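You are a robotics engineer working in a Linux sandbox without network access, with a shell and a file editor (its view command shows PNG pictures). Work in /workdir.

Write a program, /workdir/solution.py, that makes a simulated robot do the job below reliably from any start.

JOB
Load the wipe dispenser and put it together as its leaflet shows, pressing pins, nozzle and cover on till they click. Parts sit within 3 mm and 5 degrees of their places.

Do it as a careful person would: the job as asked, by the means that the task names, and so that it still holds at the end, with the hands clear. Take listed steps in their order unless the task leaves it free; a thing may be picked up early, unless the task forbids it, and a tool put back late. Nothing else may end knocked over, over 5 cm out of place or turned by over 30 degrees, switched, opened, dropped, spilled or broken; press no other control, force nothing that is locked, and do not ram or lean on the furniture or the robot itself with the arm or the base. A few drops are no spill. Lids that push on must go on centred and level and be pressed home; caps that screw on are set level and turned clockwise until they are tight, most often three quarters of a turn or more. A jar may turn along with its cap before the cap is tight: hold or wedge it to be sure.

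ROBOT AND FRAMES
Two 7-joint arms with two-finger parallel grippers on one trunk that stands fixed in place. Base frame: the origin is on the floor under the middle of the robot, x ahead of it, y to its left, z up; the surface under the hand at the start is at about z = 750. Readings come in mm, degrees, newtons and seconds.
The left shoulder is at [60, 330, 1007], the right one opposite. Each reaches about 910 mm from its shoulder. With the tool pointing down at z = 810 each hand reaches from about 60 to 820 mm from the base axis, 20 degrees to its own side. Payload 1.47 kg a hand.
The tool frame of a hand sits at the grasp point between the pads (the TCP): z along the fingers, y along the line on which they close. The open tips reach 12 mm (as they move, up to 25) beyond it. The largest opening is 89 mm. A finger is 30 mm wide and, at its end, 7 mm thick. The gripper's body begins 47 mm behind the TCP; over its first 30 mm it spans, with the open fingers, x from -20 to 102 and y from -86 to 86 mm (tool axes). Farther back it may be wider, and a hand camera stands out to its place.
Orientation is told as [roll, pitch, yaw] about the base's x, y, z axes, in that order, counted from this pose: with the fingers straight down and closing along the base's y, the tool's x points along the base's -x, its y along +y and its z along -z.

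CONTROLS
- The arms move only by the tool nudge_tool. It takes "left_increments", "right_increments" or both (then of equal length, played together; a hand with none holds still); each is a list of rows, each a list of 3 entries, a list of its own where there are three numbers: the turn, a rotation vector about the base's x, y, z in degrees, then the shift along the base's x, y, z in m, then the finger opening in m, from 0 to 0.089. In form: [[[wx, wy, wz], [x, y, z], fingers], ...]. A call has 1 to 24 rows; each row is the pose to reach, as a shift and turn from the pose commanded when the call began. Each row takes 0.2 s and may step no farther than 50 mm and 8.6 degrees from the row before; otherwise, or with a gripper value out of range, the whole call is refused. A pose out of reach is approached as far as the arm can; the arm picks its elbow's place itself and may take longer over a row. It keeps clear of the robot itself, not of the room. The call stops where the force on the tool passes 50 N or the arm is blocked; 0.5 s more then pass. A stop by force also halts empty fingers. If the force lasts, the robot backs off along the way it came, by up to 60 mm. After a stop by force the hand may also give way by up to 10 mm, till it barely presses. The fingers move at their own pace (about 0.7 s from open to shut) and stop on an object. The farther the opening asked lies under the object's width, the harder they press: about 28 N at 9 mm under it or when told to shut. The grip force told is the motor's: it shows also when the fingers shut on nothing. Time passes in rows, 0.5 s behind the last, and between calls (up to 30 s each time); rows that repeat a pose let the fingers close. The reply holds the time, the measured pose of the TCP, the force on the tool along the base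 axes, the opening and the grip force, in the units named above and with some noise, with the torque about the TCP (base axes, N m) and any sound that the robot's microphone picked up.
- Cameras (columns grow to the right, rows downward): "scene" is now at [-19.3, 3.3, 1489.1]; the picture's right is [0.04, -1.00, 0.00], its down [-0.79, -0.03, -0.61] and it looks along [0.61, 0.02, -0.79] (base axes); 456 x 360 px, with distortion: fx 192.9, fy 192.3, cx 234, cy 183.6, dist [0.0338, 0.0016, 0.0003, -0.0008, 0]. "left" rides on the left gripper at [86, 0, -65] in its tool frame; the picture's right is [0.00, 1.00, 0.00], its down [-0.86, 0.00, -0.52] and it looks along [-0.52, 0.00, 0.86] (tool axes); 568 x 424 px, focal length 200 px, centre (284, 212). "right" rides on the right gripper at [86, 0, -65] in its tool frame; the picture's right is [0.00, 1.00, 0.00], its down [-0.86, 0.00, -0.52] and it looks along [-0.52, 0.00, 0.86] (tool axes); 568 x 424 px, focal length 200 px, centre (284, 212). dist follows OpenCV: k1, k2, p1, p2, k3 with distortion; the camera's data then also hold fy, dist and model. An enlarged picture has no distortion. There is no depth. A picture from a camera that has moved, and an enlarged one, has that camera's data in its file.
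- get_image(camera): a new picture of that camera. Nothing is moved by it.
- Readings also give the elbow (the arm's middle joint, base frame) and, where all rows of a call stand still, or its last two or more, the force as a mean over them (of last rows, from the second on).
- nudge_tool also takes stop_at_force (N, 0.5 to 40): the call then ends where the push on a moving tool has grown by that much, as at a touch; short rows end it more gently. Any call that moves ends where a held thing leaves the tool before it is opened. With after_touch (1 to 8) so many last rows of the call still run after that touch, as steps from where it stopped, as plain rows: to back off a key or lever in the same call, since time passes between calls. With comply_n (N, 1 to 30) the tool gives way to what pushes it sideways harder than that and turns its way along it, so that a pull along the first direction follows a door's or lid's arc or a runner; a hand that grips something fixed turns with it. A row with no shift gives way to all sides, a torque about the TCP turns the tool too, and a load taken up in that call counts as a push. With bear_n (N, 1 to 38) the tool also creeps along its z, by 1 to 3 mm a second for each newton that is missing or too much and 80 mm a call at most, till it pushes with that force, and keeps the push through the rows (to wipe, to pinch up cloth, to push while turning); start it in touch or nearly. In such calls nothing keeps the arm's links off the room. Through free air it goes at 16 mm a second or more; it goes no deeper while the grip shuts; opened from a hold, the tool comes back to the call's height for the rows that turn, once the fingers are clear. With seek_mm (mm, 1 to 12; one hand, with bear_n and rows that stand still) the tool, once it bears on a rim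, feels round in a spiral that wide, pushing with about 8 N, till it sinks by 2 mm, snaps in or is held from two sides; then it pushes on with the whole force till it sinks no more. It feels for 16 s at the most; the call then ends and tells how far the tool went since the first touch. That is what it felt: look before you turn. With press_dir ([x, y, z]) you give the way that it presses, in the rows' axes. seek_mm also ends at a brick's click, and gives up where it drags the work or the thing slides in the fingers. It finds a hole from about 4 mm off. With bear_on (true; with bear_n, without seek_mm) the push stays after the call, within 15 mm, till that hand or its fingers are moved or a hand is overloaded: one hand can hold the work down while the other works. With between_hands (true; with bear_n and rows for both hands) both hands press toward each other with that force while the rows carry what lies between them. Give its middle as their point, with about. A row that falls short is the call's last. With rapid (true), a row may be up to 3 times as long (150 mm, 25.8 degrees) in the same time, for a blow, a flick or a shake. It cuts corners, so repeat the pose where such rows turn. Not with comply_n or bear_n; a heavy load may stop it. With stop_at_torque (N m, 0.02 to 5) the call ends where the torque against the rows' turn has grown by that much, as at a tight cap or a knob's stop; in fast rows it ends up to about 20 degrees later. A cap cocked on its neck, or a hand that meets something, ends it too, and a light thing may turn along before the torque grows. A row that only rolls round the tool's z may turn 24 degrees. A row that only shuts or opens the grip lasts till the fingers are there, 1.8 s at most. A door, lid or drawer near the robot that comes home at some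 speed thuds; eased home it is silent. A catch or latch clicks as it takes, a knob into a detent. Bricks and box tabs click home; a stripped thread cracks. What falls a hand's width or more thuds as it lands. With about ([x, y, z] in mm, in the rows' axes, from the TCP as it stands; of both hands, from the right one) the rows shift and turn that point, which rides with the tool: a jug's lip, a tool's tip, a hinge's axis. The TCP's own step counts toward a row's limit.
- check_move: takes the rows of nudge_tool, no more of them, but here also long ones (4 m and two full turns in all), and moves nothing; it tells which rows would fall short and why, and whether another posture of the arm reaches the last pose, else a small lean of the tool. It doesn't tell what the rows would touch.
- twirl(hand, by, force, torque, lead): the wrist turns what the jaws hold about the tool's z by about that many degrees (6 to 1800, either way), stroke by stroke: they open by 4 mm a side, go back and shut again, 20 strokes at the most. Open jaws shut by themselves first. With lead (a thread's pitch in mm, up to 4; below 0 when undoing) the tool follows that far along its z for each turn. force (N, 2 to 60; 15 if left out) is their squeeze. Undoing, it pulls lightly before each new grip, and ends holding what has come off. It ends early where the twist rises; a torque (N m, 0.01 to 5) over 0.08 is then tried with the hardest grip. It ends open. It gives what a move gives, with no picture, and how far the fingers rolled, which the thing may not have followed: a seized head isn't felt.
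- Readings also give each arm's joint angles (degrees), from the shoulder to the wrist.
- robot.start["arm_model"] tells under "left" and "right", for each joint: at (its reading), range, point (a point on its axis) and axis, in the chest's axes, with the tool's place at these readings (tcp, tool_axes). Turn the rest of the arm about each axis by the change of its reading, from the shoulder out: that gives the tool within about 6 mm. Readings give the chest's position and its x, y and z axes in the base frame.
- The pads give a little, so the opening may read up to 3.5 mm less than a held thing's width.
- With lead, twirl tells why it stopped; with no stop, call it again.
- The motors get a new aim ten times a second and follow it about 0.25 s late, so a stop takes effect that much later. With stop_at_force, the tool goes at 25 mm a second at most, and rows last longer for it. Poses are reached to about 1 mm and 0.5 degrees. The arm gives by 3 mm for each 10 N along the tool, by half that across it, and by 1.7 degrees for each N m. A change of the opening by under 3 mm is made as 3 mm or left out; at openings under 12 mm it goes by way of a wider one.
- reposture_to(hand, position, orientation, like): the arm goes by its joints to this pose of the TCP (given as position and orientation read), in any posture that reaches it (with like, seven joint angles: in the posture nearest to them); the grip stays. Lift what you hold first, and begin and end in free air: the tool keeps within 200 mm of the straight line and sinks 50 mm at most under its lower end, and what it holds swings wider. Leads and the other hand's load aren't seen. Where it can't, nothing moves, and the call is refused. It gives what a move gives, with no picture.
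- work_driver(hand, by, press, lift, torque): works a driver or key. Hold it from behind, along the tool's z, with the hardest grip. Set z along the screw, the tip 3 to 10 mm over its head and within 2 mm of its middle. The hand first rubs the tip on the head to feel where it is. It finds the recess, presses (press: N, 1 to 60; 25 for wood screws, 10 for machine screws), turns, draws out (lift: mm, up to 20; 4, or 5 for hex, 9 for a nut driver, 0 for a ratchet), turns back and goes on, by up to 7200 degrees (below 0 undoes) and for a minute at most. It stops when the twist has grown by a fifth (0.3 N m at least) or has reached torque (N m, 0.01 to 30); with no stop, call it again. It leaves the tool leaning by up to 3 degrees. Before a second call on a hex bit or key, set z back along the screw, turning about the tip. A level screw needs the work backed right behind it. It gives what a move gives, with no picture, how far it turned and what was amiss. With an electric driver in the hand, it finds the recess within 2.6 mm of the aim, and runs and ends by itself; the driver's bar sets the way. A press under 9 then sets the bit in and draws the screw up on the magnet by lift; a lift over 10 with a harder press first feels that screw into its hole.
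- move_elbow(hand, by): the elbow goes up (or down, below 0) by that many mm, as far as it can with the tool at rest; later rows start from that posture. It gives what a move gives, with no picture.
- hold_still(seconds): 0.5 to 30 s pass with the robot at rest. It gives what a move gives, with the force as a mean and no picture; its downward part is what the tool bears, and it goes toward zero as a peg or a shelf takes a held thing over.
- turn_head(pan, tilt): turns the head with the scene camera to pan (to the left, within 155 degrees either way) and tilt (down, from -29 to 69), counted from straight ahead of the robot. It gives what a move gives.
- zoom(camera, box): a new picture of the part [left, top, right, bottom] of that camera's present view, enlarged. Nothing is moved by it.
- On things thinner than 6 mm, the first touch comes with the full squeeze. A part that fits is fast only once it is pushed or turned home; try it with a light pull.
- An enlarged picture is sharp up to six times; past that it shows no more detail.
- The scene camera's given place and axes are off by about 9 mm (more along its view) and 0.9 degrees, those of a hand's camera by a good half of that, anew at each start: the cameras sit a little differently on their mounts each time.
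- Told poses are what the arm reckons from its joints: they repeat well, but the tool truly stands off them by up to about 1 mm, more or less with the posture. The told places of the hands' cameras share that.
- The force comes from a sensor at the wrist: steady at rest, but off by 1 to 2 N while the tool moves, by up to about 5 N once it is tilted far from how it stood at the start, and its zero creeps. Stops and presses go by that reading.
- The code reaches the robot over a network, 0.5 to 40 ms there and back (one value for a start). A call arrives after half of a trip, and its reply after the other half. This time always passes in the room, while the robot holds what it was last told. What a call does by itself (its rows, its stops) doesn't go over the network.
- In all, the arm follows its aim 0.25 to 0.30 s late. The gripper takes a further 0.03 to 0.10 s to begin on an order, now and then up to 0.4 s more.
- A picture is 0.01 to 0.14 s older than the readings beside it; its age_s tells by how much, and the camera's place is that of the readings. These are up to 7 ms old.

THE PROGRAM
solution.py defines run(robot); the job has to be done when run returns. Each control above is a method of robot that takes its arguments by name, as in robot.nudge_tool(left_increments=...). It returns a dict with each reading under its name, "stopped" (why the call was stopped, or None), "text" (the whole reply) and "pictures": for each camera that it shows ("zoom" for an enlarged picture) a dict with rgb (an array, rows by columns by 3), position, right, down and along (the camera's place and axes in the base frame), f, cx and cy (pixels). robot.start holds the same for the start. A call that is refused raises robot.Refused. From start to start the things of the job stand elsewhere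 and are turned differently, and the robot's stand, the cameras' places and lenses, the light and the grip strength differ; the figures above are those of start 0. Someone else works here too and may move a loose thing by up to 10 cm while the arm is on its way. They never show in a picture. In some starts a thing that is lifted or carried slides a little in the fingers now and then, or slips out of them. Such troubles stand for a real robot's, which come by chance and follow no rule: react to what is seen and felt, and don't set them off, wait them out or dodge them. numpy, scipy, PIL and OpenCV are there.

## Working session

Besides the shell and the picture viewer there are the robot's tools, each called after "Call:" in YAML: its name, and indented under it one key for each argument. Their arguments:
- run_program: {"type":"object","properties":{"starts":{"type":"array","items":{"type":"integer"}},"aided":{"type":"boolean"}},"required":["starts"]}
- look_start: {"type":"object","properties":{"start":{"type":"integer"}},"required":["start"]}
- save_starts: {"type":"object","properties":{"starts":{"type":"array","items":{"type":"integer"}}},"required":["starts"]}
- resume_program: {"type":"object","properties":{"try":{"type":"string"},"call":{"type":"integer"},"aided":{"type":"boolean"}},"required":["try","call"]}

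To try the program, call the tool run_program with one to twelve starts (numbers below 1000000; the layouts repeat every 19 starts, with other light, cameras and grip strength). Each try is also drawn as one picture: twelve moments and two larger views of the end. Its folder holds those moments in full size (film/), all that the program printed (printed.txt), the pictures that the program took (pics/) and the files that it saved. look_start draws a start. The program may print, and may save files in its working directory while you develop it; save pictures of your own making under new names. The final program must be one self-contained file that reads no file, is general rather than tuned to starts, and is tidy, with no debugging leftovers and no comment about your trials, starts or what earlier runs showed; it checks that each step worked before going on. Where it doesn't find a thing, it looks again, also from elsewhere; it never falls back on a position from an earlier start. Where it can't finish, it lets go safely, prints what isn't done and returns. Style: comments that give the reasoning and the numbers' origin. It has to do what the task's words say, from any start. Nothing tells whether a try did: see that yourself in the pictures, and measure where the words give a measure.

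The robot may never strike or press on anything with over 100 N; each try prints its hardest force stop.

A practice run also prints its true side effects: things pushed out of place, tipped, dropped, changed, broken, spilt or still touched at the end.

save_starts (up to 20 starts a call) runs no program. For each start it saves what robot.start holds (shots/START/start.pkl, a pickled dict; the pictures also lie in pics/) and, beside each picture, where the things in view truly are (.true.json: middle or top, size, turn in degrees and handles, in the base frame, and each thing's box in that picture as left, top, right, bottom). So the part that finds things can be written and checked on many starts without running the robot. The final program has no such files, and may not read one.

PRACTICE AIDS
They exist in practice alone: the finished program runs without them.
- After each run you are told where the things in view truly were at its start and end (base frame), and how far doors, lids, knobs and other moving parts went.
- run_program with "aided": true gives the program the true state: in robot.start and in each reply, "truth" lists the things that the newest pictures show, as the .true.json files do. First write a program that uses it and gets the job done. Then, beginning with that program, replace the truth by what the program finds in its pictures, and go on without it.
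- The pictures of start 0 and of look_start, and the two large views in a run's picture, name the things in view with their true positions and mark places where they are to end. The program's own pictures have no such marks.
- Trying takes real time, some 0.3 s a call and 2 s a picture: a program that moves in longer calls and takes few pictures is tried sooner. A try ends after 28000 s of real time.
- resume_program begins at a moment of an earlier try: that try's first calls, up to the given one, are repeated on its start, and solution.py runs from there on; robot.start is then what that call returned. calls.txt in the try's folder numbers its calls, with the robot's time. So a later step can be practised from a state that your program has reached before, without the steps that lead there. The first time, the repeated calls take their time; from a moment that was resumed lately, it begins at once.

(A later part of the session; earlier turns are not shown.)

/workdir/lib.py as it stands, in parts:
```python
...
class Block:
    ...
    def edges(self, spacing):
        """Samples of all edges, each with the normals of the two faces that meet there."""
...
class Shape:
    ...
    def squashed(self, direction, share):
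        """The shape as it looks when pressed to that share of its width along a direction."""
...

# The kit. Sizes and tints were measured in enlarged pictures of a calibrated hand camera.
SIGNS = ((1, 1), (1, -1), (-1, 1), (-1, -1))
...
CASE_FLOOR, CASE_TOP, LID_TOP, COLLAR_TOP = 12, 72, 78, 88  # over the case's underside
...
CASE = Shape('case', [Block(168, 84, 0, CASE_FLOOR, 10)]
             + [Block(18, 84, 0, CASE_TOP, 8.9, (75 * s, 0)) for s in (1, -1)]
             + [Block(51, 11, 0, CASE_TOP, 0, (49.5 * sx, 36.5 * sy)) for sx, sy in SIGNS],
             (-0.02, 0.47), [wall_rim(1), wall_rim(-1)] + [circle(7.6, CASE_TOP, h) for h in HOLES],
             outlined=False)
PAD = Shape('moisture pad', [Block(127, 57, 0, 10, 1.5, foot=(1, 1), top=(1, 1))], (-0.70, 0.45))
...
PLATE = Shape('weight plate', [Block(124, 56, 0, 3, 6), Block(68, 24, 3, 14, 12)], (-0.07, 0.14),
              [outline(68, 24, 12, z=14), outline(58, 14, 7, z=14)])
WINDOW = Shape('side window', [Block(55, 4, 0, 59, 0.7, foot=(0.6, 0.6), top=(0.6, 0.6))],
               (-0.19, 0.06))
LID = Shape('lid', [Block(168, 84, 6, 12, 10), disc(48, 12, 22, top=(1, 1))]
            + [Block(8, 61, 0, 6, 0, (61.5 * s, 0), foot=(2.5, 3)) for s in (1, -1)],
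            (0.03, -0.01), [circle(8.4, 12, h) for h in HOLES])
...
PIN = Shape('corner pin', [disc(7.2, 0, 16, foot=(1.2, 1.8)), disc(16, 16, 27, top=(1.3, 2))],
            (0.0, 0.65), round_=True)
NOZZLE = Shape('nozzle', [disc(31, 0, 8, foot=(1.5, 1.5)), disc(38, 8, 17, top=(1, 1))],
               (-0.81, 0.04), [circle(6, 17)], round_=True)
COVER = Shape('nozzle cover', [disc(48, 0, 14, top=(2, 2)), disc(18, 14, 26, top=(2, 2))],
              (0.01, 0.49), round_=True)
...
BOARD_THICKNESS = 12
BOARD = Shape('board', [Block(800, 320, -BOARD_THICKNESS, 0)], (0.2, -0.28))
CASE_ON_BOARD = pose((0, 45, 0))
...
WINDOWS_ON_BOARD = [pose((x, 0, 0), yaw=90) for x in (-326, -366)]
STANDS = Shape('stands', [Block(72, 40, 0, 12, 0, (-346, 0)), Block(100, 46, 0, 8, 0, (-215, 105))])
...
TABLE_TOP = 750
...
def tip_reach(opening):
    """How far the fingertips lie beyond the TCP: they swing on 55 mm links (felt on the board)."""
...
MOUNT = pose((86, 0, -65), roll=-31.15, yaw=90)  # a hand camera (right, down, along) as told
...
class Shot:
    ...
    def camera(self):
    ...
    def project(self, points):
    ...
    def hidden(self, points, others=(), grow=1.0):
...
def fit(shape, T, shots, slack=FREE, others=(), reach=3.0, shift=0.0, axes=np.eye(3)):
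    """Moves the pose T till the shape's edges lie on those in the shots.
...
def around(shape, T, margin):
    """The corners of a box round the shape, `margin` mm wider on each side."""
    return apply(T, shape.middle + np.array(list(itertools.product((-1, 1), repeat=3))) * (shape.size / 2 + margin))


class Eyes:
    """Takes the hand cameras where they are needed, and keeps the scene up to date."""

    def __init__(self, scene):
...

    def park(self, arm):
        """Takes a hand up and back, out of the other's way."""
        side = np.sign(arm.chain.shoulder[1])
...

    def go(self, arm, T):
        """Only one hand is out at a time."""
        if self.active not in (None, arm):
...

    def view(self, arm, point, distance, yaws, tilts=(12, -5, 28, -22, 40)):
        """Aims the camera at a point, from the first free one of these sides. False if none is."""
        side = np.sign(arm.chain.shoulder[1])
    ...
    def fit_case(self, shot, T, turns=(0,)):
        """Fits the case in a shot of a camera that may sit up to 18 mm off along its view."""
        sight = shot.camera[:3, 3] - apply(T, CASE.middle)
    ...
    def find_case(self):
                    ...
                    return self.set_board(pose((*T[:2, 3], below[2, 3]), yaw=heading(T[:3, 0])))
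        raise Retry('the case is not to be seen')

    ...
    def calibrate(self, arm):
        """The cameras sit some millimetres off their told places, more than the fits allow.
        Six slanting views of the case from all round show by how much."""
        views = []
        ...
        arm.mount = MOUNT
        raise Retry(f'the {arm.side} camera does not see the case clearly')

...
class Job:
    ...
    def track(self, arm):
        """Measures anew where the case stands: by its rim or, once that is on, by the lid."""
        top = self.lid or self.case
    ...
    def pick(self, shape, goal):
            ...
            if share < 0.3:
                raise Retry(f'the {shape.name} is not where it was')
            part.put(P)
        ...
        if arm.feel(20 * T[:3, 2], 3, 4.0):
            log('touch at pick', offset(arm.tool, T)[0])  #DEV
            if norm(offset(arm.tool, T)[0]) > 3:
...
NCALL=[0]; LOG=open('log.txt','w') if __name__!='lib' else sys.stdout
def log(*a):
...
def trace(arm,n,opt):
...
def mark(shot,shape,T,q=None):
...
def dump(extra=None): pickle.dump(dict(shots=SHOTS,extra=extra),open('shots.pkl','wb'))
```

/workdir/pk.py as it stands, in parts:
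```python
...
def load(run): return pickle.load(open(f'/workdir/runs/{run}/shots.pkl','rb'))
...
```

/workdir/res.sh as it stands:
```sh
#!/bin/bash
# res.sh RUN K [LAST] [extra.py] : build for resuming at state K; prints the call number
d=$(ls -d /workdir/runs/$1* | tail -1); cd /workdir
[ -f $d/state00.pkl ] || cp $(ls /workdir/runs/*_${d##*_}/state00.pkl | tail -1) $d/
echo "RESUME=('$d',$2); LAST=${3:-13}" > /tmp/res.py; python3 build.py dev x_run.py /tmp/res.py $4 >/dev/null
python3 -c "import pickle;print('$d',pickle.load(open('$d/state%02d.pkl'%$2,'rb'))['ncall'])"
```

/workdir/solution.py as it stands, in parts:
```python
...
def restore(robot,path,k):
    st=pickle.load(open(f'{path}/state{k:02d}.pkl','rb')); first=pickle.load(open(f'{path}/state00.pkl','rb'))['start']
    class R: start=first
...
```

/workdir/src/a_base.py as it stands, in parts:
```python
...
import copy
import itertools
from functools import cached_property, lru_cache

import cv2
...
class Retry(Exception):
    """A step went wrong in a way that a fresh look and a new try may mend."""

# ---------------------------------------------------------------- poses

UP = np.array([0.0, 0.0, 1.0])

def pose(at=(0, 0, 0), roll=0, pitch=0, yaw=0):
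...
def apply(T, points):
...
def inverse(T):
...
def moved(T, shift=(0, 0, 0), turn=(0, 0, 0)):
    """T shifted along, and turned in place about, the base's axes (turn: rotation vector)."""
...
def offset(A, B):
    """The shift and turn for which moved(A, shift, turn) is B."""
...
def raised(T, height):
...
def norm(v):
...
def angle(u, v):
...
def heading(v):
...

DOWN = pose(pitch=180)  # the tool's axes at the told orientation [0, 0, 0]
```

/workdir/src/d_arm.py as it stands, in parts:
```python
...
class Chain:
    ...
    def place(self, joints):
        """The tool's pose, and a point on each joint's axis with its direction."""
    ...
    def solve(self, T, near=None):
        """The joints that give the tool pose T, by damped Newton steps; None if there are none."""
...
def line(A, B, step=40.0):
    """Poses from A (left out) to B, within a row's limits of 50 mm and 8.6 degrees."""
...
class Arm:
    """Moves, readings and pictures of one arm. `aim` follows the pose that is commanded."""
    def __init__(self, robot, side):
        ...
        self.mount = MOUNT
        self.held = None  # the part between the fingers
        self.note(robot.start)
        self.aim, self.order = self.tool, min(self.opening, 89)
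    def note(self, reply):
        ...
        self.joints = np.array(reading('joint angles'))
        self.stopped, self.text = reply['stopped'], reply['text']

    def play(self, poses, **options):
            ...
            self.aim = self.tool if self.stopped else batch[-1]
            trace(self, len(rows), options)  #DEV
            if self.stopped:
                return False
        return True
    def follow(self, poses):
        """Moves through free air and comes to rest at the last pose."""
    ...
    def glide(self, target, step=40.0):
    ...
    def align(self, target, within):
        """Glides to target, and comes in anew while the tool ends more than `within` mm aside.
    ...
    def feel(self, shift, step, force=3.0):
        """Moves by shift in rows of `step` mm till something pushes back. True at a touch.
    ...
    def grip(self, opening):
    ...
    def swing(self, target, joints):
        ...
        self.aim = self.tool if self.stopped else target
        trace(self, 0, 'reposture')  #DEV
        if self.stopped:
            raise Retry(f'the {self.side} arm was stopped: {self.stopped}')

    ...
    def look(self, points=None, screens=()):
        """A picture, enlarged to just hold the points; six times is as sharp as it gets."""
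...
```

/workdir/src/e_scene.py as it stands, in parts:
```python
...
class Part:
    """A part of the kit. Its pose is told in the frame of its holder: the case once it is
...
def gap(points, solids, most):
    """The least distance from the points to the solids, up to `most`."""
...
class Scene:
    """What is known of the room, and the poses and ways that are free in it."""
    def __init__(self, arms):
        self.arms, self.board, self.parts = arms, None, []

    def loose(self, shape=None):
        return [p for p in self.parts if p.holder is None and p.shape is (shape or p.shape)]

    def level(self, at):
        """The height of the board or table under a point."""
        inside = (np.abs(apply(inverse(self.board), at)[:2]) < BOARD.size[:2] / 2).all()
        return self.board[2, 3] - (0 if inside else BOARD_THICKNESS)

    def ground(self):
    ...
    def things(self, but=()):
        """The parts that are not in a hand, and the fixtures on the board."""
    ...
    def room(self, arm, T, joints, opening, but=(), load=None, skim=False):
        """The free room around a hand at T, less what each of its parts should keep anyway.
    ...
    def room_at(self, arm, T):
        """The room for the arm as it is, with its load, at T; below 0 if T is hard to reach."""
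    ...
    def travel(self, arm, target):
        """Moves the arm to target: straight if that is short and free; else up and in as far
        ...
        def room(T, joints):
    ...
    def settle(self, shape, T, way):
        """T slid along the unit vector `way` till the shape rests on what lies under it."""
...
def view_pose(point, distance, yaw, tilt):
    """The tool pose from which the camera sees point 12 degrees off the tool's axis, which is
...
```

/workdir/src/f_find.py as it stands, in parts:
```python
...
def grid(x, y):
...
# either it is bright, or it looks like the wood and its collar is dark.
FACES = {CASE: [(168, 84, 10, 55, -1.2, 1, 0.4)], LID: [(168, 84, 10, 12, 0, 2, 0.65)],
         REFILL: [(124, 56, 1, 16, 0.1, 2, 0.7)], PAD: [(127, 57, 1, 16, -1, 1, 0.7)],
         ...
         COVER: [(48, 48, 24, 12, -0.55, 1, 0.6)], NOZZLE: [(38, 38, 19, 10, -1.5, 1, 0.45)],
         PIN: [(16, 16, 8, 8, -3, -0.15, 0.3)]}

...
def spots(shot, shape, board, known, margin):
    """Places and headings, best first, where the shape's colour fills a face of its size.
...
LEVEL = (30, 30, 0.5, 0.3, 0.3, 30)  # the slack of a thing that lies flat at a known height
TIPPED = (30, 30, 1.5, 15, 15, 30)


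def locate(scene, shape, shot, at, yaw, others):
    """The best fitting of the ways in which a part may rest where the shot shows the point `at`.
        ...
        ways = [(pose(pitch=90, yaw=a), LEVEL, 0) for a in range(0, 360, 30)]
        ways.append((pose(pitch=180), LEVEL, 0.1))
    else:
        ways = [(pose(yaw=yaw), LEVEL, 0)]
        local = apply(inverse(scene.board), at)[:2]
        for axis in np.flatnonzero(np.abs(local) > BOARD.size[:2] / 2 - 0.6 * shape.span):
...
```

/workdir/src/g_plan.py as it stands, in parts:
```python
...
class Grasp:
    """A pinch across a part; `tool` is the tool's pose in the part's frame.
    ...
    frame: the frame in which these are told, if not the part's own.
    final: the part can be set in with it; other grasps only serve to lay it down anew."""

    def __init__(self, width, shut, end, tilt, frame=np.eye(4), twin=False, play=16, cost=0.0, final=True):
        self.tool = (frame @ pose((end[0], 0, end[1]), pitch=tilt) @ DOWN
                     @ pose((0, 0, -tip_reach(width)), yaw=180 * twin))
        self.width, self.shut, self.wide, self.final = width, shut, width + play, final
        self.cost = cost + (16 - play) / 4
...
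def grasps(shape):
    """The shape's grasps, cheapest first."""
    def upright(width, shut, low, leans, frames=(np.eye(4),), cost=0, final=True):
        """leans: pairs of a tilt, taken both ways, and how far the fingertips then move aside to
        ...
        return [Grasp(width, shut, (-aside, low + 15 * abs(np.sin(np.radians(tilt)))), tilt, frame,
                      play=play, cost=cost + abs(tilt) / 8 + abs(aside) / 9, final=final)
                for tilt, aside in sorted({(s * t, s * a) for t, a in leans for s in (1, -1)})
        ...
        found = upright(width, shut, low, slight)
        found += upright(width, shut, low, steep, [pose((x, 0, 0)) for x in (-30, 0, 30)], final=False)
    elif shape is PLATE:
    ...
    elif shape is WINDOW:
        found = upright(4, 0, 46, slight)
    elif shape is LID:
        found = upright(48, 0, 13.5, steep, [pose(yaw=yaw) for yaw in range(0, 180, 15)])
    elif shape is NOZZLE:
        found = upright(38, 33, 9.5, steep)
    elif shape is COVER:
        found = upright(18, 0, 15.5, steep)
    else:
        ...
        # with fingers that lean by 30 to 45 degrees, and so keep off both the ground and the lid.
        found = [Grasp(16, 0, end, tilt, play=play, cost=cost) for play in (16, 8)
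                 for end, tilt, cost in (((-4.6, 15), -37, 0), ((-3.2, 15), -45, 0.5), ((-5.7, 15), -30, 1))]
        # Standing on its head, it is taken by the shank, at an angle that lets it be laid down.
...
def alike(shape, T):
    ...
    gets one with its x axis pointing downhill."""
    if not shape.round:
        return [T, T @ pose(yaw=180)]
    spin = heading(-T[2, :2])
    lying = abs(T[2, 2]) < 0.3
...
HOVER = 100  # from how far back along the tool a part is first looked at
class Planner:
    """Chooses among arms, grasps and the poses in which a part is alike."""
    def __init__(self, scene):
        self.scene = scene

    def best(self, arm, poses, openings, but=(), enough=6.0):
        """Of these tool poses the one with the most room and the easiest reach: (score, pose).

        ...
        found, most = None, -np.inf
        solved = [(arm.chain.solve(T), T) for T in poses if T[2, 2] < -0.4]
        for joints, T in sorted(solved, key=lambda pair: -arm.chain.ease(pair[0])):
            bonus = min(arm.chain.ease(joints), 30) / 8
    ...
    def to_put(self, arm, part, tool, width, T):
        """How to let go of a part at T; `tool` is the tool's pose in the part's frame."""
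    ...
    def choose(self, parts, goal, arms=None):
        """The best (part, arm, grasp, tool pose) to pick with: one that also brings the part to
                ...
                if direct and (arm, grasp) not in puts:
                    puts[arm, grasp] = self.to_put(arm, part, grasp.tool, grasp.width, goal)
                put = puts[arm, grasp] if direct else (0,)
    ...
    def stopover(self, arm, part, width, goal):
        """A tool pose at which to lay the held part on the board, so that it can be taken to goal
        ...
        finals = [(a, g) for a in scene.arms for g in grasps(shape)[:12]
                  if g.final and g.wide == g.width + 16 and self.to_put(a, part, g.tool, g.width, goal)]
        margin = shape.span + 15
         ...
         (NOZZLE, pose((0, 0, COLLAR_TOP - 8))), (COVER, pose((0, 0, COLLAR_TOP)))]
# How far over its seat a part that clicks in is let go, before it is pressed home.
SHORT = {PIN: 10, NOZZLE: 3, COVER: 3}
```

View /workdir/pics/m1.png

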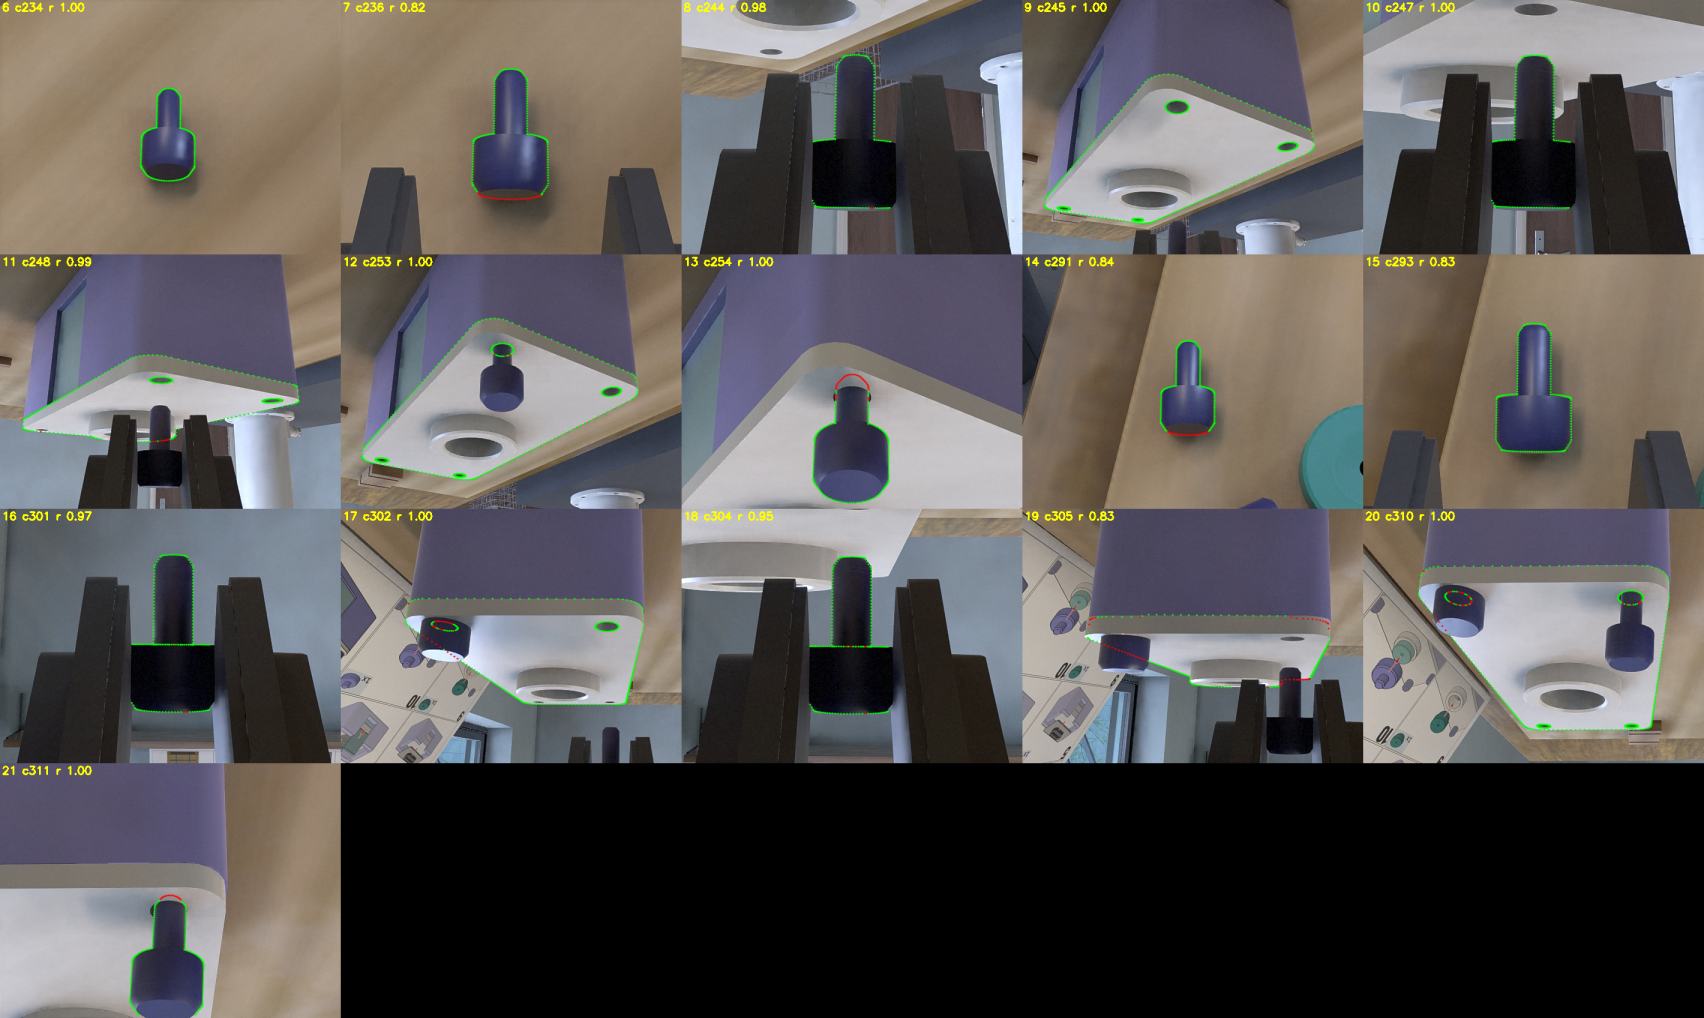

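```bash
cd /workdir && python3 - <<'E'
import re
def sub(f,a,b,n=1):
    s=open(f).read(); assert s.count(a)>=1,(f,a); open(f,'w').write(s.replace(a,b) if n==0 else s.replace(a,b,n))
# ---- arm
f='src/d_arm.py'
sub(f,"""        self.held = None  # the part between the fingers
""","""        self.held, self.grasp = None, None  # the part between the fingers, and how it was taken
        self.clicks = 0
""")
sub(f,"""        self.stopped, self.text = reply['stopped'], reply['text']
""","""        self.stopped = reply['stopped']
        self.text = reply['text']  #DEV
        self.clicks += bool(re.search('heard:.*(snap|click)', reply['text']))

    def watch(self):
        \"\"\"Fingers that have lost their part close to the opening that was asked.\"\"\"
        if self.held and (self.opening < self.order + 1 or 'left the tool' in (self.stopped or '')):
            raise Slipped(f'the {self.held.shape.name} slipped out of the fingers')
""")
sub(f,"""            trace(self, len(rows), options)  #DEV
""","""            trace(self, len(rows), options)  #DEV
            self.watch()
""")
sub(f,"""        trace(self, 0, 'reposture')  #DEV
""","""        trace(self, 0, 'reposture')  #DEV
        self.watch()
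""")
sub('src/a_base.py','''

# ---------------------------------------------------------------- poses''','''

class Slipped(Retry):
    """The part that a hand carried is no longer in it."""


# ---------------------------------------------------------------- poses''')
sub('src/a_base.py','import itertools\n','import itertools\nimport re\n')
# ---- plan
f='src/g_plan.py'
sub(f,'''    final: the part can be set in with it; other grasps only serve to lay it down anew."""

    def __init__(self, width, shut, end, tilt, frame=np.eye(4), twin=False, play=16, cost=0.0, final=True):
''','''    short: how far over its seat the part has to be let go. None if it can't be set in
    with this grasp, which then only serves to lay it down anew."""

    def __init__(self, width, shut, end, tilt, frame=np.eye(4), twin=False, play=16, cost=0.0, short=None):
''')
sub(f,"self.width, self.shut, self.wide, self.final = width, shut, width + play, final","self.width, self.shut, self.wide = width, shut, width + play\n        self.short, self.final = short, short is not None")
sub(f,"cost=0, final=True):","cost=0, short=0):")
sub(f,"abs(aside) / 9, final=final)","abs(aside) / 9, short=short)")
sub(f,"final=False","short=None",0)
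sub(f,"found = upright(4, 0, 46, slight)\n","""found = upright(4, 0, 46, slight)
        # Lying flat, it is taken across its width with a corner of each finger.
        found += [Grasp(55, 0, (-7.7, 48), -45, pose(yaw=90), play=play, cost=2, short=26) for play in (16, 8)]
""")
sub(f,"upright(38, 33, 9.5, steep)","upright(38, 33, 9.5, steep, short=3)")
sub(f,"upright(18, 0, 15.5, steep)","upright(18, 0, 15.5, steep, short=3)")
sub(f,"play=play, cost=cost) for play in (16, 8)\n","play=play, cost=cost, short=10) for play in (16, 8)\n")
sub(f,"twin=tilt < -135, play=play, cost=1, short=None)","twin=tilt < -135, play=play, cost=1)")
sub(f,"""    if not shape.round:
        return [T, T @ pose(yaw=180)]
""","""    if shape is WINDOW and abs(T[2, 2]) < 0.5:
        return [T @ end @ pose(yaw=yaw) for end in (pose(), pose((0, 0, 59), roll=180)) for yaw in (0, 180)]
    if not shape.round:
        return [T, T @ pose(yaw=180)]
""")
sub(f,"""        self.scene = scene

    def best""","""        self.scene = scene
        self.failed = []  # (arm, tool pose) pairs that came to nothing, and aren't tried again

    def best""")
sub(f,"""        solved = [(arm.chain.solve(T), T) for T in poses if T[2, 2] < -0.4]
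""","""        solved = [(arm.chain.solve(T), T) for T in poses if T[2, 2] < -0.4 and not any(
            a is arm and max(map(norm, offset(T, F))) < 6 for a, F in self.failed)]
""")
sub(f,"self.to_put(arm, part, grasp.tool, grasp.width, goal)","self.to_put(arm, part, grasp.tool, grasp.width, raised(goal, grasp.short))")
sub(f,"self.to_put(a, part, g.tool, g.width, goal)]","self.to_put(a, part, g.tool, g.width, raised(goal, g.short))]")
sub(f,"""# How far over its seat a part that clicks in is let go, before it is pressed home.
SHORT = {PIN: 10, NOZZLE: 3, COVER: 3}""","CLICKING = (PIN, NOZZLE, COVER)")
# ---- scene
f='src/e_scene.py'
sub(f,'''    def level(self, at):
        """The height of the board or table under a point."""
        inside = (np.abs(apply(inverse(self.board), at)[:2]) < BOARD.size[:2] / 2).all()
        return self.board[2, 3] - (0 if inside else BOARD_THICKNESS)
''','''    def inset(self, at):
        """How far a point lies inside the board's edges."""
        return (BOARD.size[:2] / 2 - np.abs(apply(inverse(self.board), at)[:2])).min()
''')
sub(f,"self.arms, self.board, self.parts = arms, None, []","self.arms, self.board, self.parts = arms, None, []\n        self.case, self.lid = None, None  # the lid once it is on")
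sub(f,"if p.holder is None and p.shape is (shape or p.shape)]","if p.holder is None and p is not self.case\n                and p.shape is (shape or p.shape)]")
# ---- find
f='src/f_find.py'
sub(f,"(168, 84, 10, 55, -1.2, 1, 0.4)","(168, 84, 10, 55, -1.2, 1, 0.25)")
sub(f,"         PIN: [(16, 16, 8, 8, -3, -0.15, 0.3)]}","         PIN: [(16, 16, 8, 8, -3, -0.15, 0.3)], WINDOW: [(58, 56, 1, 4, -0.5, 1, 0.5)]}")
sub(f,"""TIPPED = (30, 30, 1.5, 15, 15, 30)
""","""TIPPED = (30, 30, 1.5, 15, 15, 30)
SLOTTED = (10, 10, 0.5, 2, 2, 3)  # of a window in its holder
""")
sub(f,"""        ways.append((pose(pitch=180), LEVEL, 0.1))
""","""        ways.append((pose(pitch=180), LEVEL, 0.1))
    elif shape is WINDOW:
        ways = [(pose(roll=90, yaw=yaw + turn), LEVEL, 0) for turn in (0, 90)]
""")
E
cat > src/h_eyes.py <<'E'
# ---------------------------------------------------------------- looking around

def around(shape, T, margin):
    """The corners of a box round the shape, `margin` mm wider on each side."""
    corners = np.array(list(itertools.product((-1, 1), repeat=3)))
    return apply(T, shape.middle + corners * (shape.size / 2 + margin))


class Eyes:
    """Takes the hand cameras where they are needed, and keeps the scene up to date."""

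    def __init__(self, scene):
        self.scene, self.active = scene, None
        self.sighting = None  # the first shot of the case, and its pose in that camera's frame
        self.doubts = []  # points near which things aren't as they were thought to be
        self.rounds = 0  # surveys that left something missing

    def park(self, arm):
        """Takes a hand up and back, out of the other's way."""
        side = np.sign(arm.chain.shoulder[1])
        self.scene.travel(arm, pose((350, side * 350, 1040), yaw=side * 60) @ DOWN)

    def go(self, arm, T):
        """Only one hand is out at a time."""
        if self.active not in (None, arm):
            self.park(self.active)
        self.active = arm
        self.scene.travel(arm, T)

    def view(self, arm, point, distance, yaws, tilts=(12, -5, 28, -22, 40)):
        """Aims the camera at a point, from the first free one of these sides. False if none is."""
        side = np.sign(arm.chain.shoulder[1])
        for tilt, yaw in itertools.product(tilts, yaws):
            T = view_pose(point, distance, side * yaw, tilt)
            if self.scene.room_at(arm, T) > 10:
                self.go(arm, T)
                return True
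        return False

    def overlook(self, point, distance, yaw):
        """A shot of the surroundings of a point from above, by the nearer free hand, or None."""
        for arm in sorted(self.scene.arms, key=lambda a: (bool(a.held), norm(a.chain.shoulder - point))):
            if self.view(arm, point, distance, yaw + np.array([0, 20, 50, 80, 130])):
                return arm.look(point + 0.6 * distance * grid((-1, 1), (-1, 1)).reshape(-1, 3))
        return None

    def fit_case(self, shot, T, turns=(0,)):
        """Fits the case in a shot of a camera that may sit up to 18 mm off along its view."""
        sight = shot.camera[:3, 3] - apply(T, CASE.middle)
        best = (T, 0.0)
        for turn, depth in itertools.product(turns, (0, -6, 6, -12, 12, -18, 18)):
            guess = moved(T, depth * sight / norm(sight), turn * UP)
            best = max(best, fit(CASE, guess, [shot], (30, 30, 30, 1, 1, 8), shift=22, reach=4),
                       key=lambda result: result[1])
            if best[1] > 0.9:
                break
        mark(shot, CASE, *best)  #DEV
        return best

    def find_case(self):
        """Looks for the empty case from high above. The board lies under its first place."""
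        scene, arm = self.scene, self.scene.arms[0]
        for x, y, yaw in ((480, 30, 25), (560, 100, 90), (480, -100, 150)):
            below = pose((x, y, TABLE_TOP + BOARD_THICKNESS), yaw=-90)
            if not self.view(arm, below[:3, 3], 470, (yaw, yaw + 20)):
                continue
            for at, yaw in spots(arm.look(), CASE, below, [], 140):
                T = pose((*at[:2], below[2, 3]), yaw=yaw)
                shot = arm.look(around(CASE, T, 35))
                T, share = self.fit_case(shot, T, (0, -10, 10))
                if share > 0.7:
                    # The case looks the same from both ends; its y is taken to point forward.
                    T = T if T[0, 1] > 0 else T @ pose(yaw=180)
                    scene.case = Part(CASE, levelled(T, below[2, 3]))
                    scene.parts = [scene.case]
                    if self.sighting is None:
                        self.sighting = (shot, inverse(shot.camera) @ T)
                        scene.board = scene.case.pose @ inverse(CASE_ON_BOARD)
                    return
        raise Retry('the case is not to be seen')

    def calibrate(self, arm):
        """The cameras sit some millimetres off their told places, more than the fits allow.
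        Six slanting views of the case from all round show by how much."""
        views, case = [], self.scene.case
        for yaw, tilts in ((25, (-25, -12, 35)), (70, (-22, 35, -10)), (110, (25, 12, -10)),
                           (150, (-22, 40, 28)), (195, (40, 28, -10)), (235, (-22, 35, 12))):
            if self.view(arm, case.middle, 240, (yaw,), tilts):
                shot = arm.look(around(CASE, case.pose, 22))
                T, share = self.fit_case(shot, case.pose)
                if share > 0.7:
                    views.append((shot, T))
        if len(views) >= 4:
            T, scatter = calibrate(arm, views)
            log('calibrated', arm.side, len(views), T, scatter, inverse(MOUNT) @ arm.mount)  #DEV
            if scatter < 0.5:
                return T
        arm.mount = MOUNT
        raise Retry(f'the {arm.side} camera does not see the case clearly')

    def prepare(self):
        scene = self.scene
        for arm in scene.arms:
            self.park(arm)
        self.find_case()
        left, right = (self.calibrate(arm) for arm in scene.arms)
        if norm(offset(left, right)[0]) > 5:
            raise Retry('the case was moved')
        scene.case.put(moved(left, *np.divide(offset(left, right), 2)))
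        shot, seen = self.sighting
        first = levelled(shot.camera @ seen, scene.case.pose[2, 3])
        stayed = norm(offset(first, scene.case.pose)[0]) < 6
        log('first sighting', first, stayed)  #DEV
        scene.board = (scene.case.pose if stayed else first) @ inverse(CASE_ON_BOARD)

    def top_shot(self, arm):
        top = self.scene.lid or self.scene.case
        return arm.look(around(top.shape, top.pose, 8), [(arm.held.shape, arm.held.pose)] if arm.held else [])

    def track(self, shots, shift=5):
        """Measures anew where the case stands: by its rim or, once that is on, by the lid."""
        scene = self.scene
        top = scene.lid or scene.case
        seat = inverse(scene.case.pose) @ top.pose
        T, share = fit(top.shape, levelled(scene.case.pose, scene.board[2, 3]) @ seat, shots,
                       (5, 5, 1.5, 0.2, 0.2, 3), scene.things([top, scene.case]), shift=shift)
        for shot in shots: mark(shot, top.shape, T, share)  #DEV
        log('track', T @ inverse(seat), share, len(shots))  #DEV
        if share > 0.6:
            scene.case.put(T @ inverse(seat))
        return share > 0.6

    def retrieve_case(self):
        """Finds the case after it has been moved."""
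        scene = self.scene
        top, last = scene.lid or scene.case, scene.case.pose
        level = raised(scene.board, top.pose[2, 3] - last[2, 3])
        for yaw in (25, 110, 200):
            shot = self.overlook(top.middle, 330, yaw)
            for at, turn in spots(shot, top.shape, level, [], 40) if shot else ():
                turn += 180 * (angle(pose(yaw=turn)[:3, 0], last[:3, 0]) > 90)
                for doubt in (0, -7, 7):
                    scene.case.put(pose((*at[:2], last[2, 3]), yaw=turn + doubt))
                    if self.track([shot], 20) and self.track([self.top_shot(shot.arm)]):
                        return
            scene.case.put(last)
        raise Retry('the case is not to be seen')

    def doubt(self, point, radius=1.0):
        """Forgets the loose parts round a point; the next survey begins there."""
        for part in self.scene.loose():
            if norm(part.middle - point) < radius:
                self.scene.parts.remove(part)
        self.doubts.append(point)

    def survey(self, wanted):
        """Looks on till the loose parts are all known: `wanted` lists their shapes."""
        scene = self.scene
        places = [(200, -20, 370, 25), (-200, -20, 370, 25), (0, -110, 300, 90), (0, 130, 300, 200),
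                  *[(x, y, 270, 120) for x in (310, 130, -130, -310) for y in (-110, 90)]]
        if self.active is scene.arms[0]:
            places[:2] = places[1::-1]
        places[:0] = [(*apply(inverse(scene.board), point)[:2], 280, 25) for point in self.doubts]
        self.doubts = []
        for x, y, distance, yaw in places:
            missing = [s for s in dict.fromkeys(wanted) if len(scene.loose(s)) < wanted.count(s)]
            if not missing:
                return
            # Other sides give other glare and show what stood hidden.
            shot = self.overlook(apply(scene.board, (x, y, 0)), distance, (yaw + 70 * self.rounds) % 210)
            for shape in sorted(missing, key=lambda s: (s in (PLATE, WINDOW), -s.span)) if shot else ():
                for T in self.search(shot, shape):
                    if gap(apply(T, [shape.middle]), [(p.shape, p.pose) for p in scene.parts], 5) > 2:
                        scene.parts.append(Part(shape, T))
                        log('found', shape.name, T)  #DEV
                    if len(scene.loose(shape)) == wanted.count(shape):
                        break
        self.rounds += 1

    def search(self, shot, shape):
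        """The poses in which a shot shows parts of this shape."""
        scene, arm = self.scene, shot.arm
        for slot in WINDOWS_ON_BOARD if shape is WINDOW else ():
            T = scene.board @ slot
            if shot.inside(shot.project(around(shape, T, 0))[0]).all():
                close = arm.look(around(shape, T, 12))
                T, share = fit(shape, T, [close], SLOTTED, [(STANDS, scene.board)], shift=5)
                mark(close, shape, T, share)  #DEV
                log('slot', T, share)  #DEV
                if share > 0.6:
                    yield T
        for at, yaw in spots(shot, shape, scene.board, [(p.shape, p.pose) for p in scene.parts], 40):
            T, share = locate(scene, shape, shot, at, yaw, scene.things())
            mark(shot, shape, T, share)  #DEV
            if 0.45 < share < 0.9:  # an enlarged picture settles the doubt
                close = arm.look(around(shape, T, 15))
                T, share = locate(scene, shape, close, at, heading(T[:3, 0]), scene.things())
                mark(close, shape, T, share)  #DEV
            log('spot', shape.name, T, share)  #DEV
            if share > 0.65:
                yield T
E
python3 - <<'E'
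s=open('/workdir/src/a_base.py').read()
s=s.replace('''DOWN = pose(pitch=180)''','''def levelled(T, height):
    return pose((*T[:2, 3], height), yaw=heading(T[:3, 0]))


DOWN = pose(pitch=180)''')
open('/workdir/src/a_base.py','w').write(s)
E
cat > src/i_job.py <<'E'
# ---------------------------------------------------------------- the job

TRIES = 6
# Where to try a part, in steps of its play along the case's x and y, while it finds no way in.
PROBES = [(0, 0), (0, 0), (0, 1), (0, -1), (1, 0), (-1, 0), (1, 1), (-1, -1), (1, -1), (-1, 1)]


class Job:
    def __init__(self, robot):
        self.arms = [Arm(robot, side) for side in ('left', 'right')]
        self.scene = Scene(self.arms)
        self.eyes, self.planner = Eyes(self.scene), Planner(self.scene)
        self.todo = list(STEPS)
        self.placed = None  # the part of the present step, once it is let go at its seat

    @property
    def carrier(self):
        return next((arm for arm in self.arms if arm.held), None)

    def survey(self):
        wanted = [shape for shape, _ in self.todo]
        for part in (self.placed, self.carrier and self.carrier.held):
            if part:
                wanted.remove(part.shape)
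        self.eyes.survey(wanted)

    # ------------------------------------------------------------ taking and letting go

    def sight(self, arm, part, earlier=()):
        """Measures a loose part anew in an enlarged shot, together with earlier ones."""
        shape, T, others = part.shape, part.pose, self.scene.things([part])
        shot = arm.look(around(shape, T, 6 if earlier else 14))
        lean = angle(T[:3, 2], UP) % 90
        slack = SLOTTED if shape is WINDOW and T[2, 2] > 0.9 else TIPPED if 2 < lean < 88 else LEVEL
        if earlier:  # two views tell the height as well
            T, share = fit(shape, T, [shot, *earlier], np.maximum(slack, 1.5 * np.eye(6)[2]), others, reach=2)
        else:
            T, share = fit(shape, T, [shot], slack, others, shift=8)
            if share < 0.7:
                at = apply(T, shape.middle + 6 * (shape is PIN) * UP)
                T, share = max((T, share), locate(self.scene, shape, shot, at, heading(T[:3, 0]), others),
                               key=lambda result: result[1])
        mark(shot, shape, T, share)  #DEV
        log('near' if earlier else 'far', T, share)  #DEV
        if share < 0.5:
            self.eyes.doubt(part.middle)
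            raise Retry(f'the {shape.name} is not where it was')
        part.put(T)
        return shot

    def pick(self, parts, goal):
        """Takes one of the parts, if possible so that it can go straight to goal."""
        part, arm, grasp, T = self.planner.choose(parts, goal)
        for _ in range(3):
            log('pick', part.shape.name, arm.side, T @ DOWN, grasp.width, grasp.wide, grasp.short)  #DEV
            arm.order = grasp.wide
            self.planner.failed.append((arm, T))  # till the hand has got there
            self.eyes.go(arm, T @ pose((0, 0, -HOVER)))
            self.planner.failed.pop()
            far, planned = self.sight(arm, part), T
            part, arm, grasp, T = self.planner.choose([part], goal, [arm])
            if norm(offset(planned, T)[1]) < 20:
                break
        arm.order = grasp.wide
        self.eyes.go(arm, T @ pose((0, 0, -28)))
        hold = inverse(part.pose) @ T
        self.sight(arm, part, [far])
        T = part.pose @ hold
        self.planner.failed.append((arm, T))
        arm.align(T @ pose((0, 0, -20)), 1.0)
        for _ in range(2):  # the force reading alone may end a move, as it is 1 to 2 N off
            if arm.feel(offset(arm.aim, T)[0], 3, 4.0) and norm(offset(arm.tool, T)[0]) > 1.5:
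                log('touch at pick', offset(arm.tool, T)[0])  #DEV
                continue
            break
        if norm(offset(arm.tool, T)[0]) > 3:
            self.eyes.doubt(part.middle, 150)
            raise Retry(f'the fingers met something beside the {part.shape.name}')
        arm.grip(grasp.shut)
        log('gripped', arm.opening, arm.squeeze, offset(arm.tool, T)[0])  #DEV
        if not max(grasp.width - 5, grasp.shut + 1) < arm.opening < grasp.width + 3:
            arm.grip(grasp.wide)
            self.eyes.doubt(part.middle)
            raise Retry(f'the fingers missed the {part.shape.name}')
        self.planner.failed.pop()
        part.holder, part.local = arm, inverse(grasp.tool)
        arm.held, arm.grasp = part, grasp
        arm.glide(raised(arm.aim, 40), 10)
        return arm

    def in_hand(self, arm):
        """Measures how the part lies between the fingers: it may have slid, or swung about them."""
        part, shape = arm.held, arm.held.shape
        shot = arm.look(around(shape, part.pose, 10))
        if shape in (PAD, NOZZLE):
            shape = shape.squashed(part.local[1, :3], arm.opening / shape.size[1])
        axes = arm.tool[:3, :3]
        T, share = fit(shape, part.pose, [shot], (1.5, 1, 1.5, 1, 3, 1), shift=3, axes=axes)
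        for swing in (0, -10, 10, -20, 20) if share < 0.7 else ():
            pinch = arm.tool @ pose((0, 0, tip_reach(arm.opening) - 6))
            guess = pinch @ pose(pitch=swing) @ inverse(pinch) @ part.pose
            other, fits = fit(shape, guess, [shot], (6, 1, 6, 2, 8, 2), shift=10, axes=axes)
            if fits > share + 0.1:
                T, share = other, fits
        mark(shot, part.shape, T, share)  #DEV
        log('in hand', inverse(arm.tool) @ T @ inverse(part.local), 'shift', offset(part.pose, T)[0], share)  #DEV
        if share > 0.5:
            part.put(T, arm)

    def release(self, arm):
        part, arm.held = arm.held, None
        part.put(part.pose)
        arm.grip(max(arm.grasp.width + 8, 14))
        arm.glide(raised(arm.aim, 70), 15)

    def lay_down(self, arm, goal):
        """Lays the held part on a free place of the board, ready to be taken to goal."""
        part, shape = arm.held, arm.held.shape
        self.in_hand(arm)
        T = self.planner.stopover(arm, part, arm.grasp.width, goal)
        self.eyes.go(arm, raised(T, 30))
        if arm.feel(-30 * UP, 3) and arm.tool[2, 3] - T[2, 3] > 4:
            self.eyes.doubt(T[:3, 3], 200)
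            raise Retry(f'something lies where the {shape.name} was to go')
        self.release(arm)
        rest = (pose(pitch=90, yaw=heading(part.pose[:3, 2])) if shape is PIN
                else pose(yaw=heading(part.pose[:3, 0])))
        part.put(self.scene.settle(shape, moved(rest, part.middle - apply(rest, shape.middle)), -UP))
        log('staged', part.pose)  #DEV

    # ------------------------------------------------------------ setting in

    def insert(self, arm, seat):
        """Sets the held part in at its seat. False if that can't be done with the present hold."""
        scene, eyes = self.scene, self.eyes
        part, shape, short = arm.held, arm.held.shape, arm.grasp.short
        rim = {PIN: LID_TOP, NOZZLE: COLLAR_TOP, COVER: COLLAR_TOP + 9}.get(shape, CASE_TOP) - seat[2, 3]
        play = {WINDOW: 0.8, PIN: 1.5}.get(shape, 2.0)  # what clearance and chamfers forgive
        # A part that is pressed afterwards need only be under the rim by its chamfer and a bit.
        enough = rim - 3 if short else 2.5

        def target(height, probe=(0, 0)):
            return scene.case.pose @ moved(seat, (*np.multiply(probe, play), height)) @ inverse(part.local)

        for probe in PROBES:
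            put = self.planner.to_put(arm, part, inverse(part.local), arm.grasp.width,
                                      raised(scene.case.pose @ seat, short))
            if not put:
                return False
            seat = raised(inverse(scene.case.pose) @ put[1] @ part.local, -short)
            # Seen from two heights with the hand turned as it will be, the seat and the part
            # share the errors of camera and arm, which then cancel.
            high = target(rim + (70 if shape is PIN else 34))
            eyes.go(arm, moved(high, -high[:3, 0] * (40, 40, 0)))
            self.in_hand(arm)
            shots = [eyes.top_shot(arm)]
            if not eyes.track(shots):
                eyes.retrieve_case()
                continue
            if scene.room(arm, target(short), arm.chain.solve(target(short), arm.joints), round(arm.opening), [part]) < 0:
                log('slid too far')  #DEV
                return False
            arm.glide(target(rim + 10))
            if shape in (WINDOW, *CLICKING):
                self.in_hand(arm)
                eyes.track(shots + [eyes.top_shot(arm)], 0)
            arm.align(target(rim + 4, probe), 0.4 * play)
            log('aligned', probe, offset(arm.tool, target(rim + 4, probe))[0])  #DEV
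            arm.clicks, self.placed = 0, part  # from here on it would fall into its seat
            for force in (3, 5):
                height = arm.tool[2, 3] - target(0)[2, 3]
                arm.feel((short - height - 3.5 * (not short)) * UP, 2, force)
                height = arm.tool[2, 3] - target(0)[2, 3]
                log('lowered', shape.name, bool(arm.stopped), offset(target(0), arm.tool)[0], arm.force)  #DEV
                if height < enough:
                    self.release(arm)
                    part.put(scene.case.pose @ raised(seat, height if short else 0), scene.case)
                    return True
            self.placed = None
            arm.glide(raised(arm.aim, rim + 10 - height), 10)
        return False

    def check(self, arm, part, seat, felt):
        """Looks whether a part that was let go stands in its seat. If it was felt to, only
        a clear sight of it elsewhere counts against that."""
        scene, shape = self.scene, part.shape
        if shape is LID:
            scene.lid = None if not felt else part
        self.eyes.track([self.eyes.top_shot(arm)])
        shot = arm.look(around(shape, part.pose, 10))
        T, share = fit(shape, part.pose, [shot], (3, 3, 6, 3, 3, 3), scene.things([part]), shift=4)
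        mark(shot, shape, T, share)  #DEV
        shift, turn = offset(part.pose, T)
        log('check', inverse(scene.case.pose) @ T, share, 'off', shift, turn)  #DEV

    def press(self, part, seat):
        """Presses a part down with the shut fingertips: till it clicks, or, if it has no click,
        till it is felt to stand on its seat."""
        shape = part.shape
        top = apply(part.pose, shape.size[2] * UP)
        home = apply(self.scene.case.pose @ seat, shape.size[2] * UP)[2] + tip_reach(0)
        poses = [pose(top + 8 * UP, yaw=yaw) @ DOWN @ pose((0, 0, -tip_reach(0))) for yaw in range(0, 360, 20)]
        for arm in sorted(self.arms, key=lambda a: a is not self.eyes.active):
            found = self.planner.best(arm, poses, (0,), [part])
            if found:
                break
        else:
            raise Retry(f'the {shape.name} cannot be reached')
        over = found[1]
        arm.order = 0
        self.eyes.go(arm, raised(over, 10))
        arm.align(over, 0.8)
        zero, clicks = arm.force, sum(a.clicks for a in self.arms)
        arm.feel((home - 2 - over[2, 3]) * UP, 2)
        touch, before = arm.tool, 0.0
        outward = (over[:3, 3] - arm.chain.shoulder) * (1, 1, 0)
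        for _ in range(40):
            push, height = arm.force - zero, arm.tool[2, 3] - home
            clicked = sum(a.clicks for a in self.arms) > 0
            log('press', height, push, offset(touch, arm.tool)[0][:2], clicked)  #DEV
            if push[2] > (41 if shape in CLICKING else 6) or (clicked and height < 1.5 and push[2] > 4) or height < -4:
                break
            # Under load the arm gives way outward, by 0.27 mm a newton, and would tip the part.
            aside = (0.6 * offset(arm.tool, touch)[0] + push / 8
                     - 0.27 * max(push[2] - before, 0) * outward / norm(outward))
            before = push[2]
            arm.play([moved(arm.aim, (*aside[:2], -2))] * 3)
        arm.follow(line(arm.aim, arm.tool, 10) + line(arm.tool, raised(over, 40)))
        if abs(height) > 2:
            raise Retry(f'the {shape.name} does not go home')
        part.put(self.scene.case.pose @ seat, self.scene.case)

    def step(self):
        """Does the first of the steps that are still to do, going on from where it has got to."""
        shape, seat = self.todo[0]
        for _ in range(4):
            if self.placed:
                break
            goal = self.scene.case.pose @ seat
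            if self.eyes.doubts or not (self.carrier or self.scene.loose(shape)):
                self.survey()
            if not (self.carrier or self.scene.loose(shape)):
                raise Retry(f'no {shape.name} is to be seen')
            arm = self.carrier or self.pick(self.scene.loose(shape), goal)
            if arm.grasp.final and self.insert(arm, seat):
                self.check(arm, self.placed, seat, True)
            else:
                self.lay_down(arm, goal)
        if not self.placed:
            raise Retry(f'the {shape.name} does not go in')
        if shape in CLICKING or norm(self.placed.local[:3, 3] - seat[:3, 3]) > 1:
            self.press(self.placed, seat)
        self.placed = None
        for arm in self.arms:
            arm.clicks = 0
        self.todo.pop(0)

    def secure(self):
        """A pin that lies at the board's edge, or beside the board, may roll off the table at
        the first jolt. It is laid in a safe place before anything else is touched."""
        goal = self.scene.case.pose @ next(seat for shape, seat in STEPS if shape is PIN)
        if not self.carrier:
            self.survey()
        for _ in range(4):
            risky = [p for p in self.scene.loose(PIN) if abs(p.pose[2, 2]) < 0.7
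                     and self.scene.inset(apply(p.pose, 21 * UP)) < 12]
            if not (risky or self.carrier):
                break
            self.lay_down(self.carrier or self.pick(risky, goal), goal)

    # ------------------------------------------------------------ keeping at it

    def recover(self, trouble):
        arm = self.eyes.active
        if arm is None:
            return
        if isinstance(trouble, Slipped):
            arm = self.carrier
            part, arm.held, self.placed = arm.held, None, None
            self.eyes.doubt(part.middle)
            self.scene.parts.remove(part)
        elif arm.held:
            self.placed = None
        arm.aim = arm.tool
        arm.play(line(arm.aim, raised(arm.aim, max(TABLE_TOP + 190 - arm.aim[2, 3], 0)), 15))

    def persist(self, action):
        """Does the action, starting anew after each trouble."""
        trouble = None
        for _ in range(TRIES):
            try:
                if trouble:
                    self.recover(trouble)
                return action()
            except Retry as error:
                trouble = error
                print(f'Trying again: {trouble}.')
                log('RETRY', trouble)  #DEV
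        raise trouble
E
cat > x_run.py <<'E'
def save(job,k):
    sc=job.scene
    st=dict(arms=[dict(mount=a.mount,aim=a.aim,order=a.order) for a in job.arms],board=sc.board,
        parts=[(p.shape.name,p.local,p.holder is not None) for p in sc.parts],active=job.eyes.active and job.eyes.active.side,k=k,ncall=NCALL[0],start={x:v for x,v in START[0].items() if x!='truth'} if k<=0 else None)
    pickle.dump(st,open('state%02d.pkl'%k,'wb'))
    log('STATE',k)
START=[None]
def restore(robot,path,k):
    st=pickle.load(open(f'{path}/state{k:02d}.pkl','rb')); first=pickle.load(open(f'{path}/state00.pkl','rb'))['start']
    class R: start=first
    job=Job(R); now=robot.hold_still(seconds=0.5); START[0]=first; sc=job.scene
    SH={v.name:v for v in globals().values() if isinstance(v,Shape)}
    for a,d in zip(job.arms,st['arms']): a.robot=robot; a.note(now); a.__dict__.update(d)
    sc.board=st['board']
    for n,T,inside in st['parts']:
        p=Part(SH[n],T); sc.parts.append(p)
        if n=='case': sc.case=p
        if inside: p.holder=sc.case
        if inside and n=='lid': sc.lid=p
    job.eyes.active={a.side:a for a in job.arms}.get(st['active']); NCALL[0]=st['ncall']+1
    job.todo=job.todo[max(k,0):]
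    return job
RESUME=None; LAST=13
def hook(job,k): pass
def run(robot):
    job=None
    try:
        if RESUME: job=restore(robot,*RESUME)
        else:
            START[0]=robot.start; job=Job(robot)
            job.persist(job.eyes.prepare); save(job,-1)
        if not RESUME or RESUME[1]<0: job.persist(job.secure)
        while 13-len(job.todo)<LAST:
            save(job,13-len(job.todo)); hook(job,13-len(job.todo)); job.persist(job.step)
        save(job,LAST)
        for a in job.arms: job.eyes.park(a)
        print('DONE')
    except Exception as e: traceback.print_exc(file=LOG); print('FAILED at',job and 13-len(job.todo),repr(e)[:100])
    log('real',time.time()-T0); dump()
E
./res.sh 019 9
```

```text
/workdir/runs/019_start7 342
```

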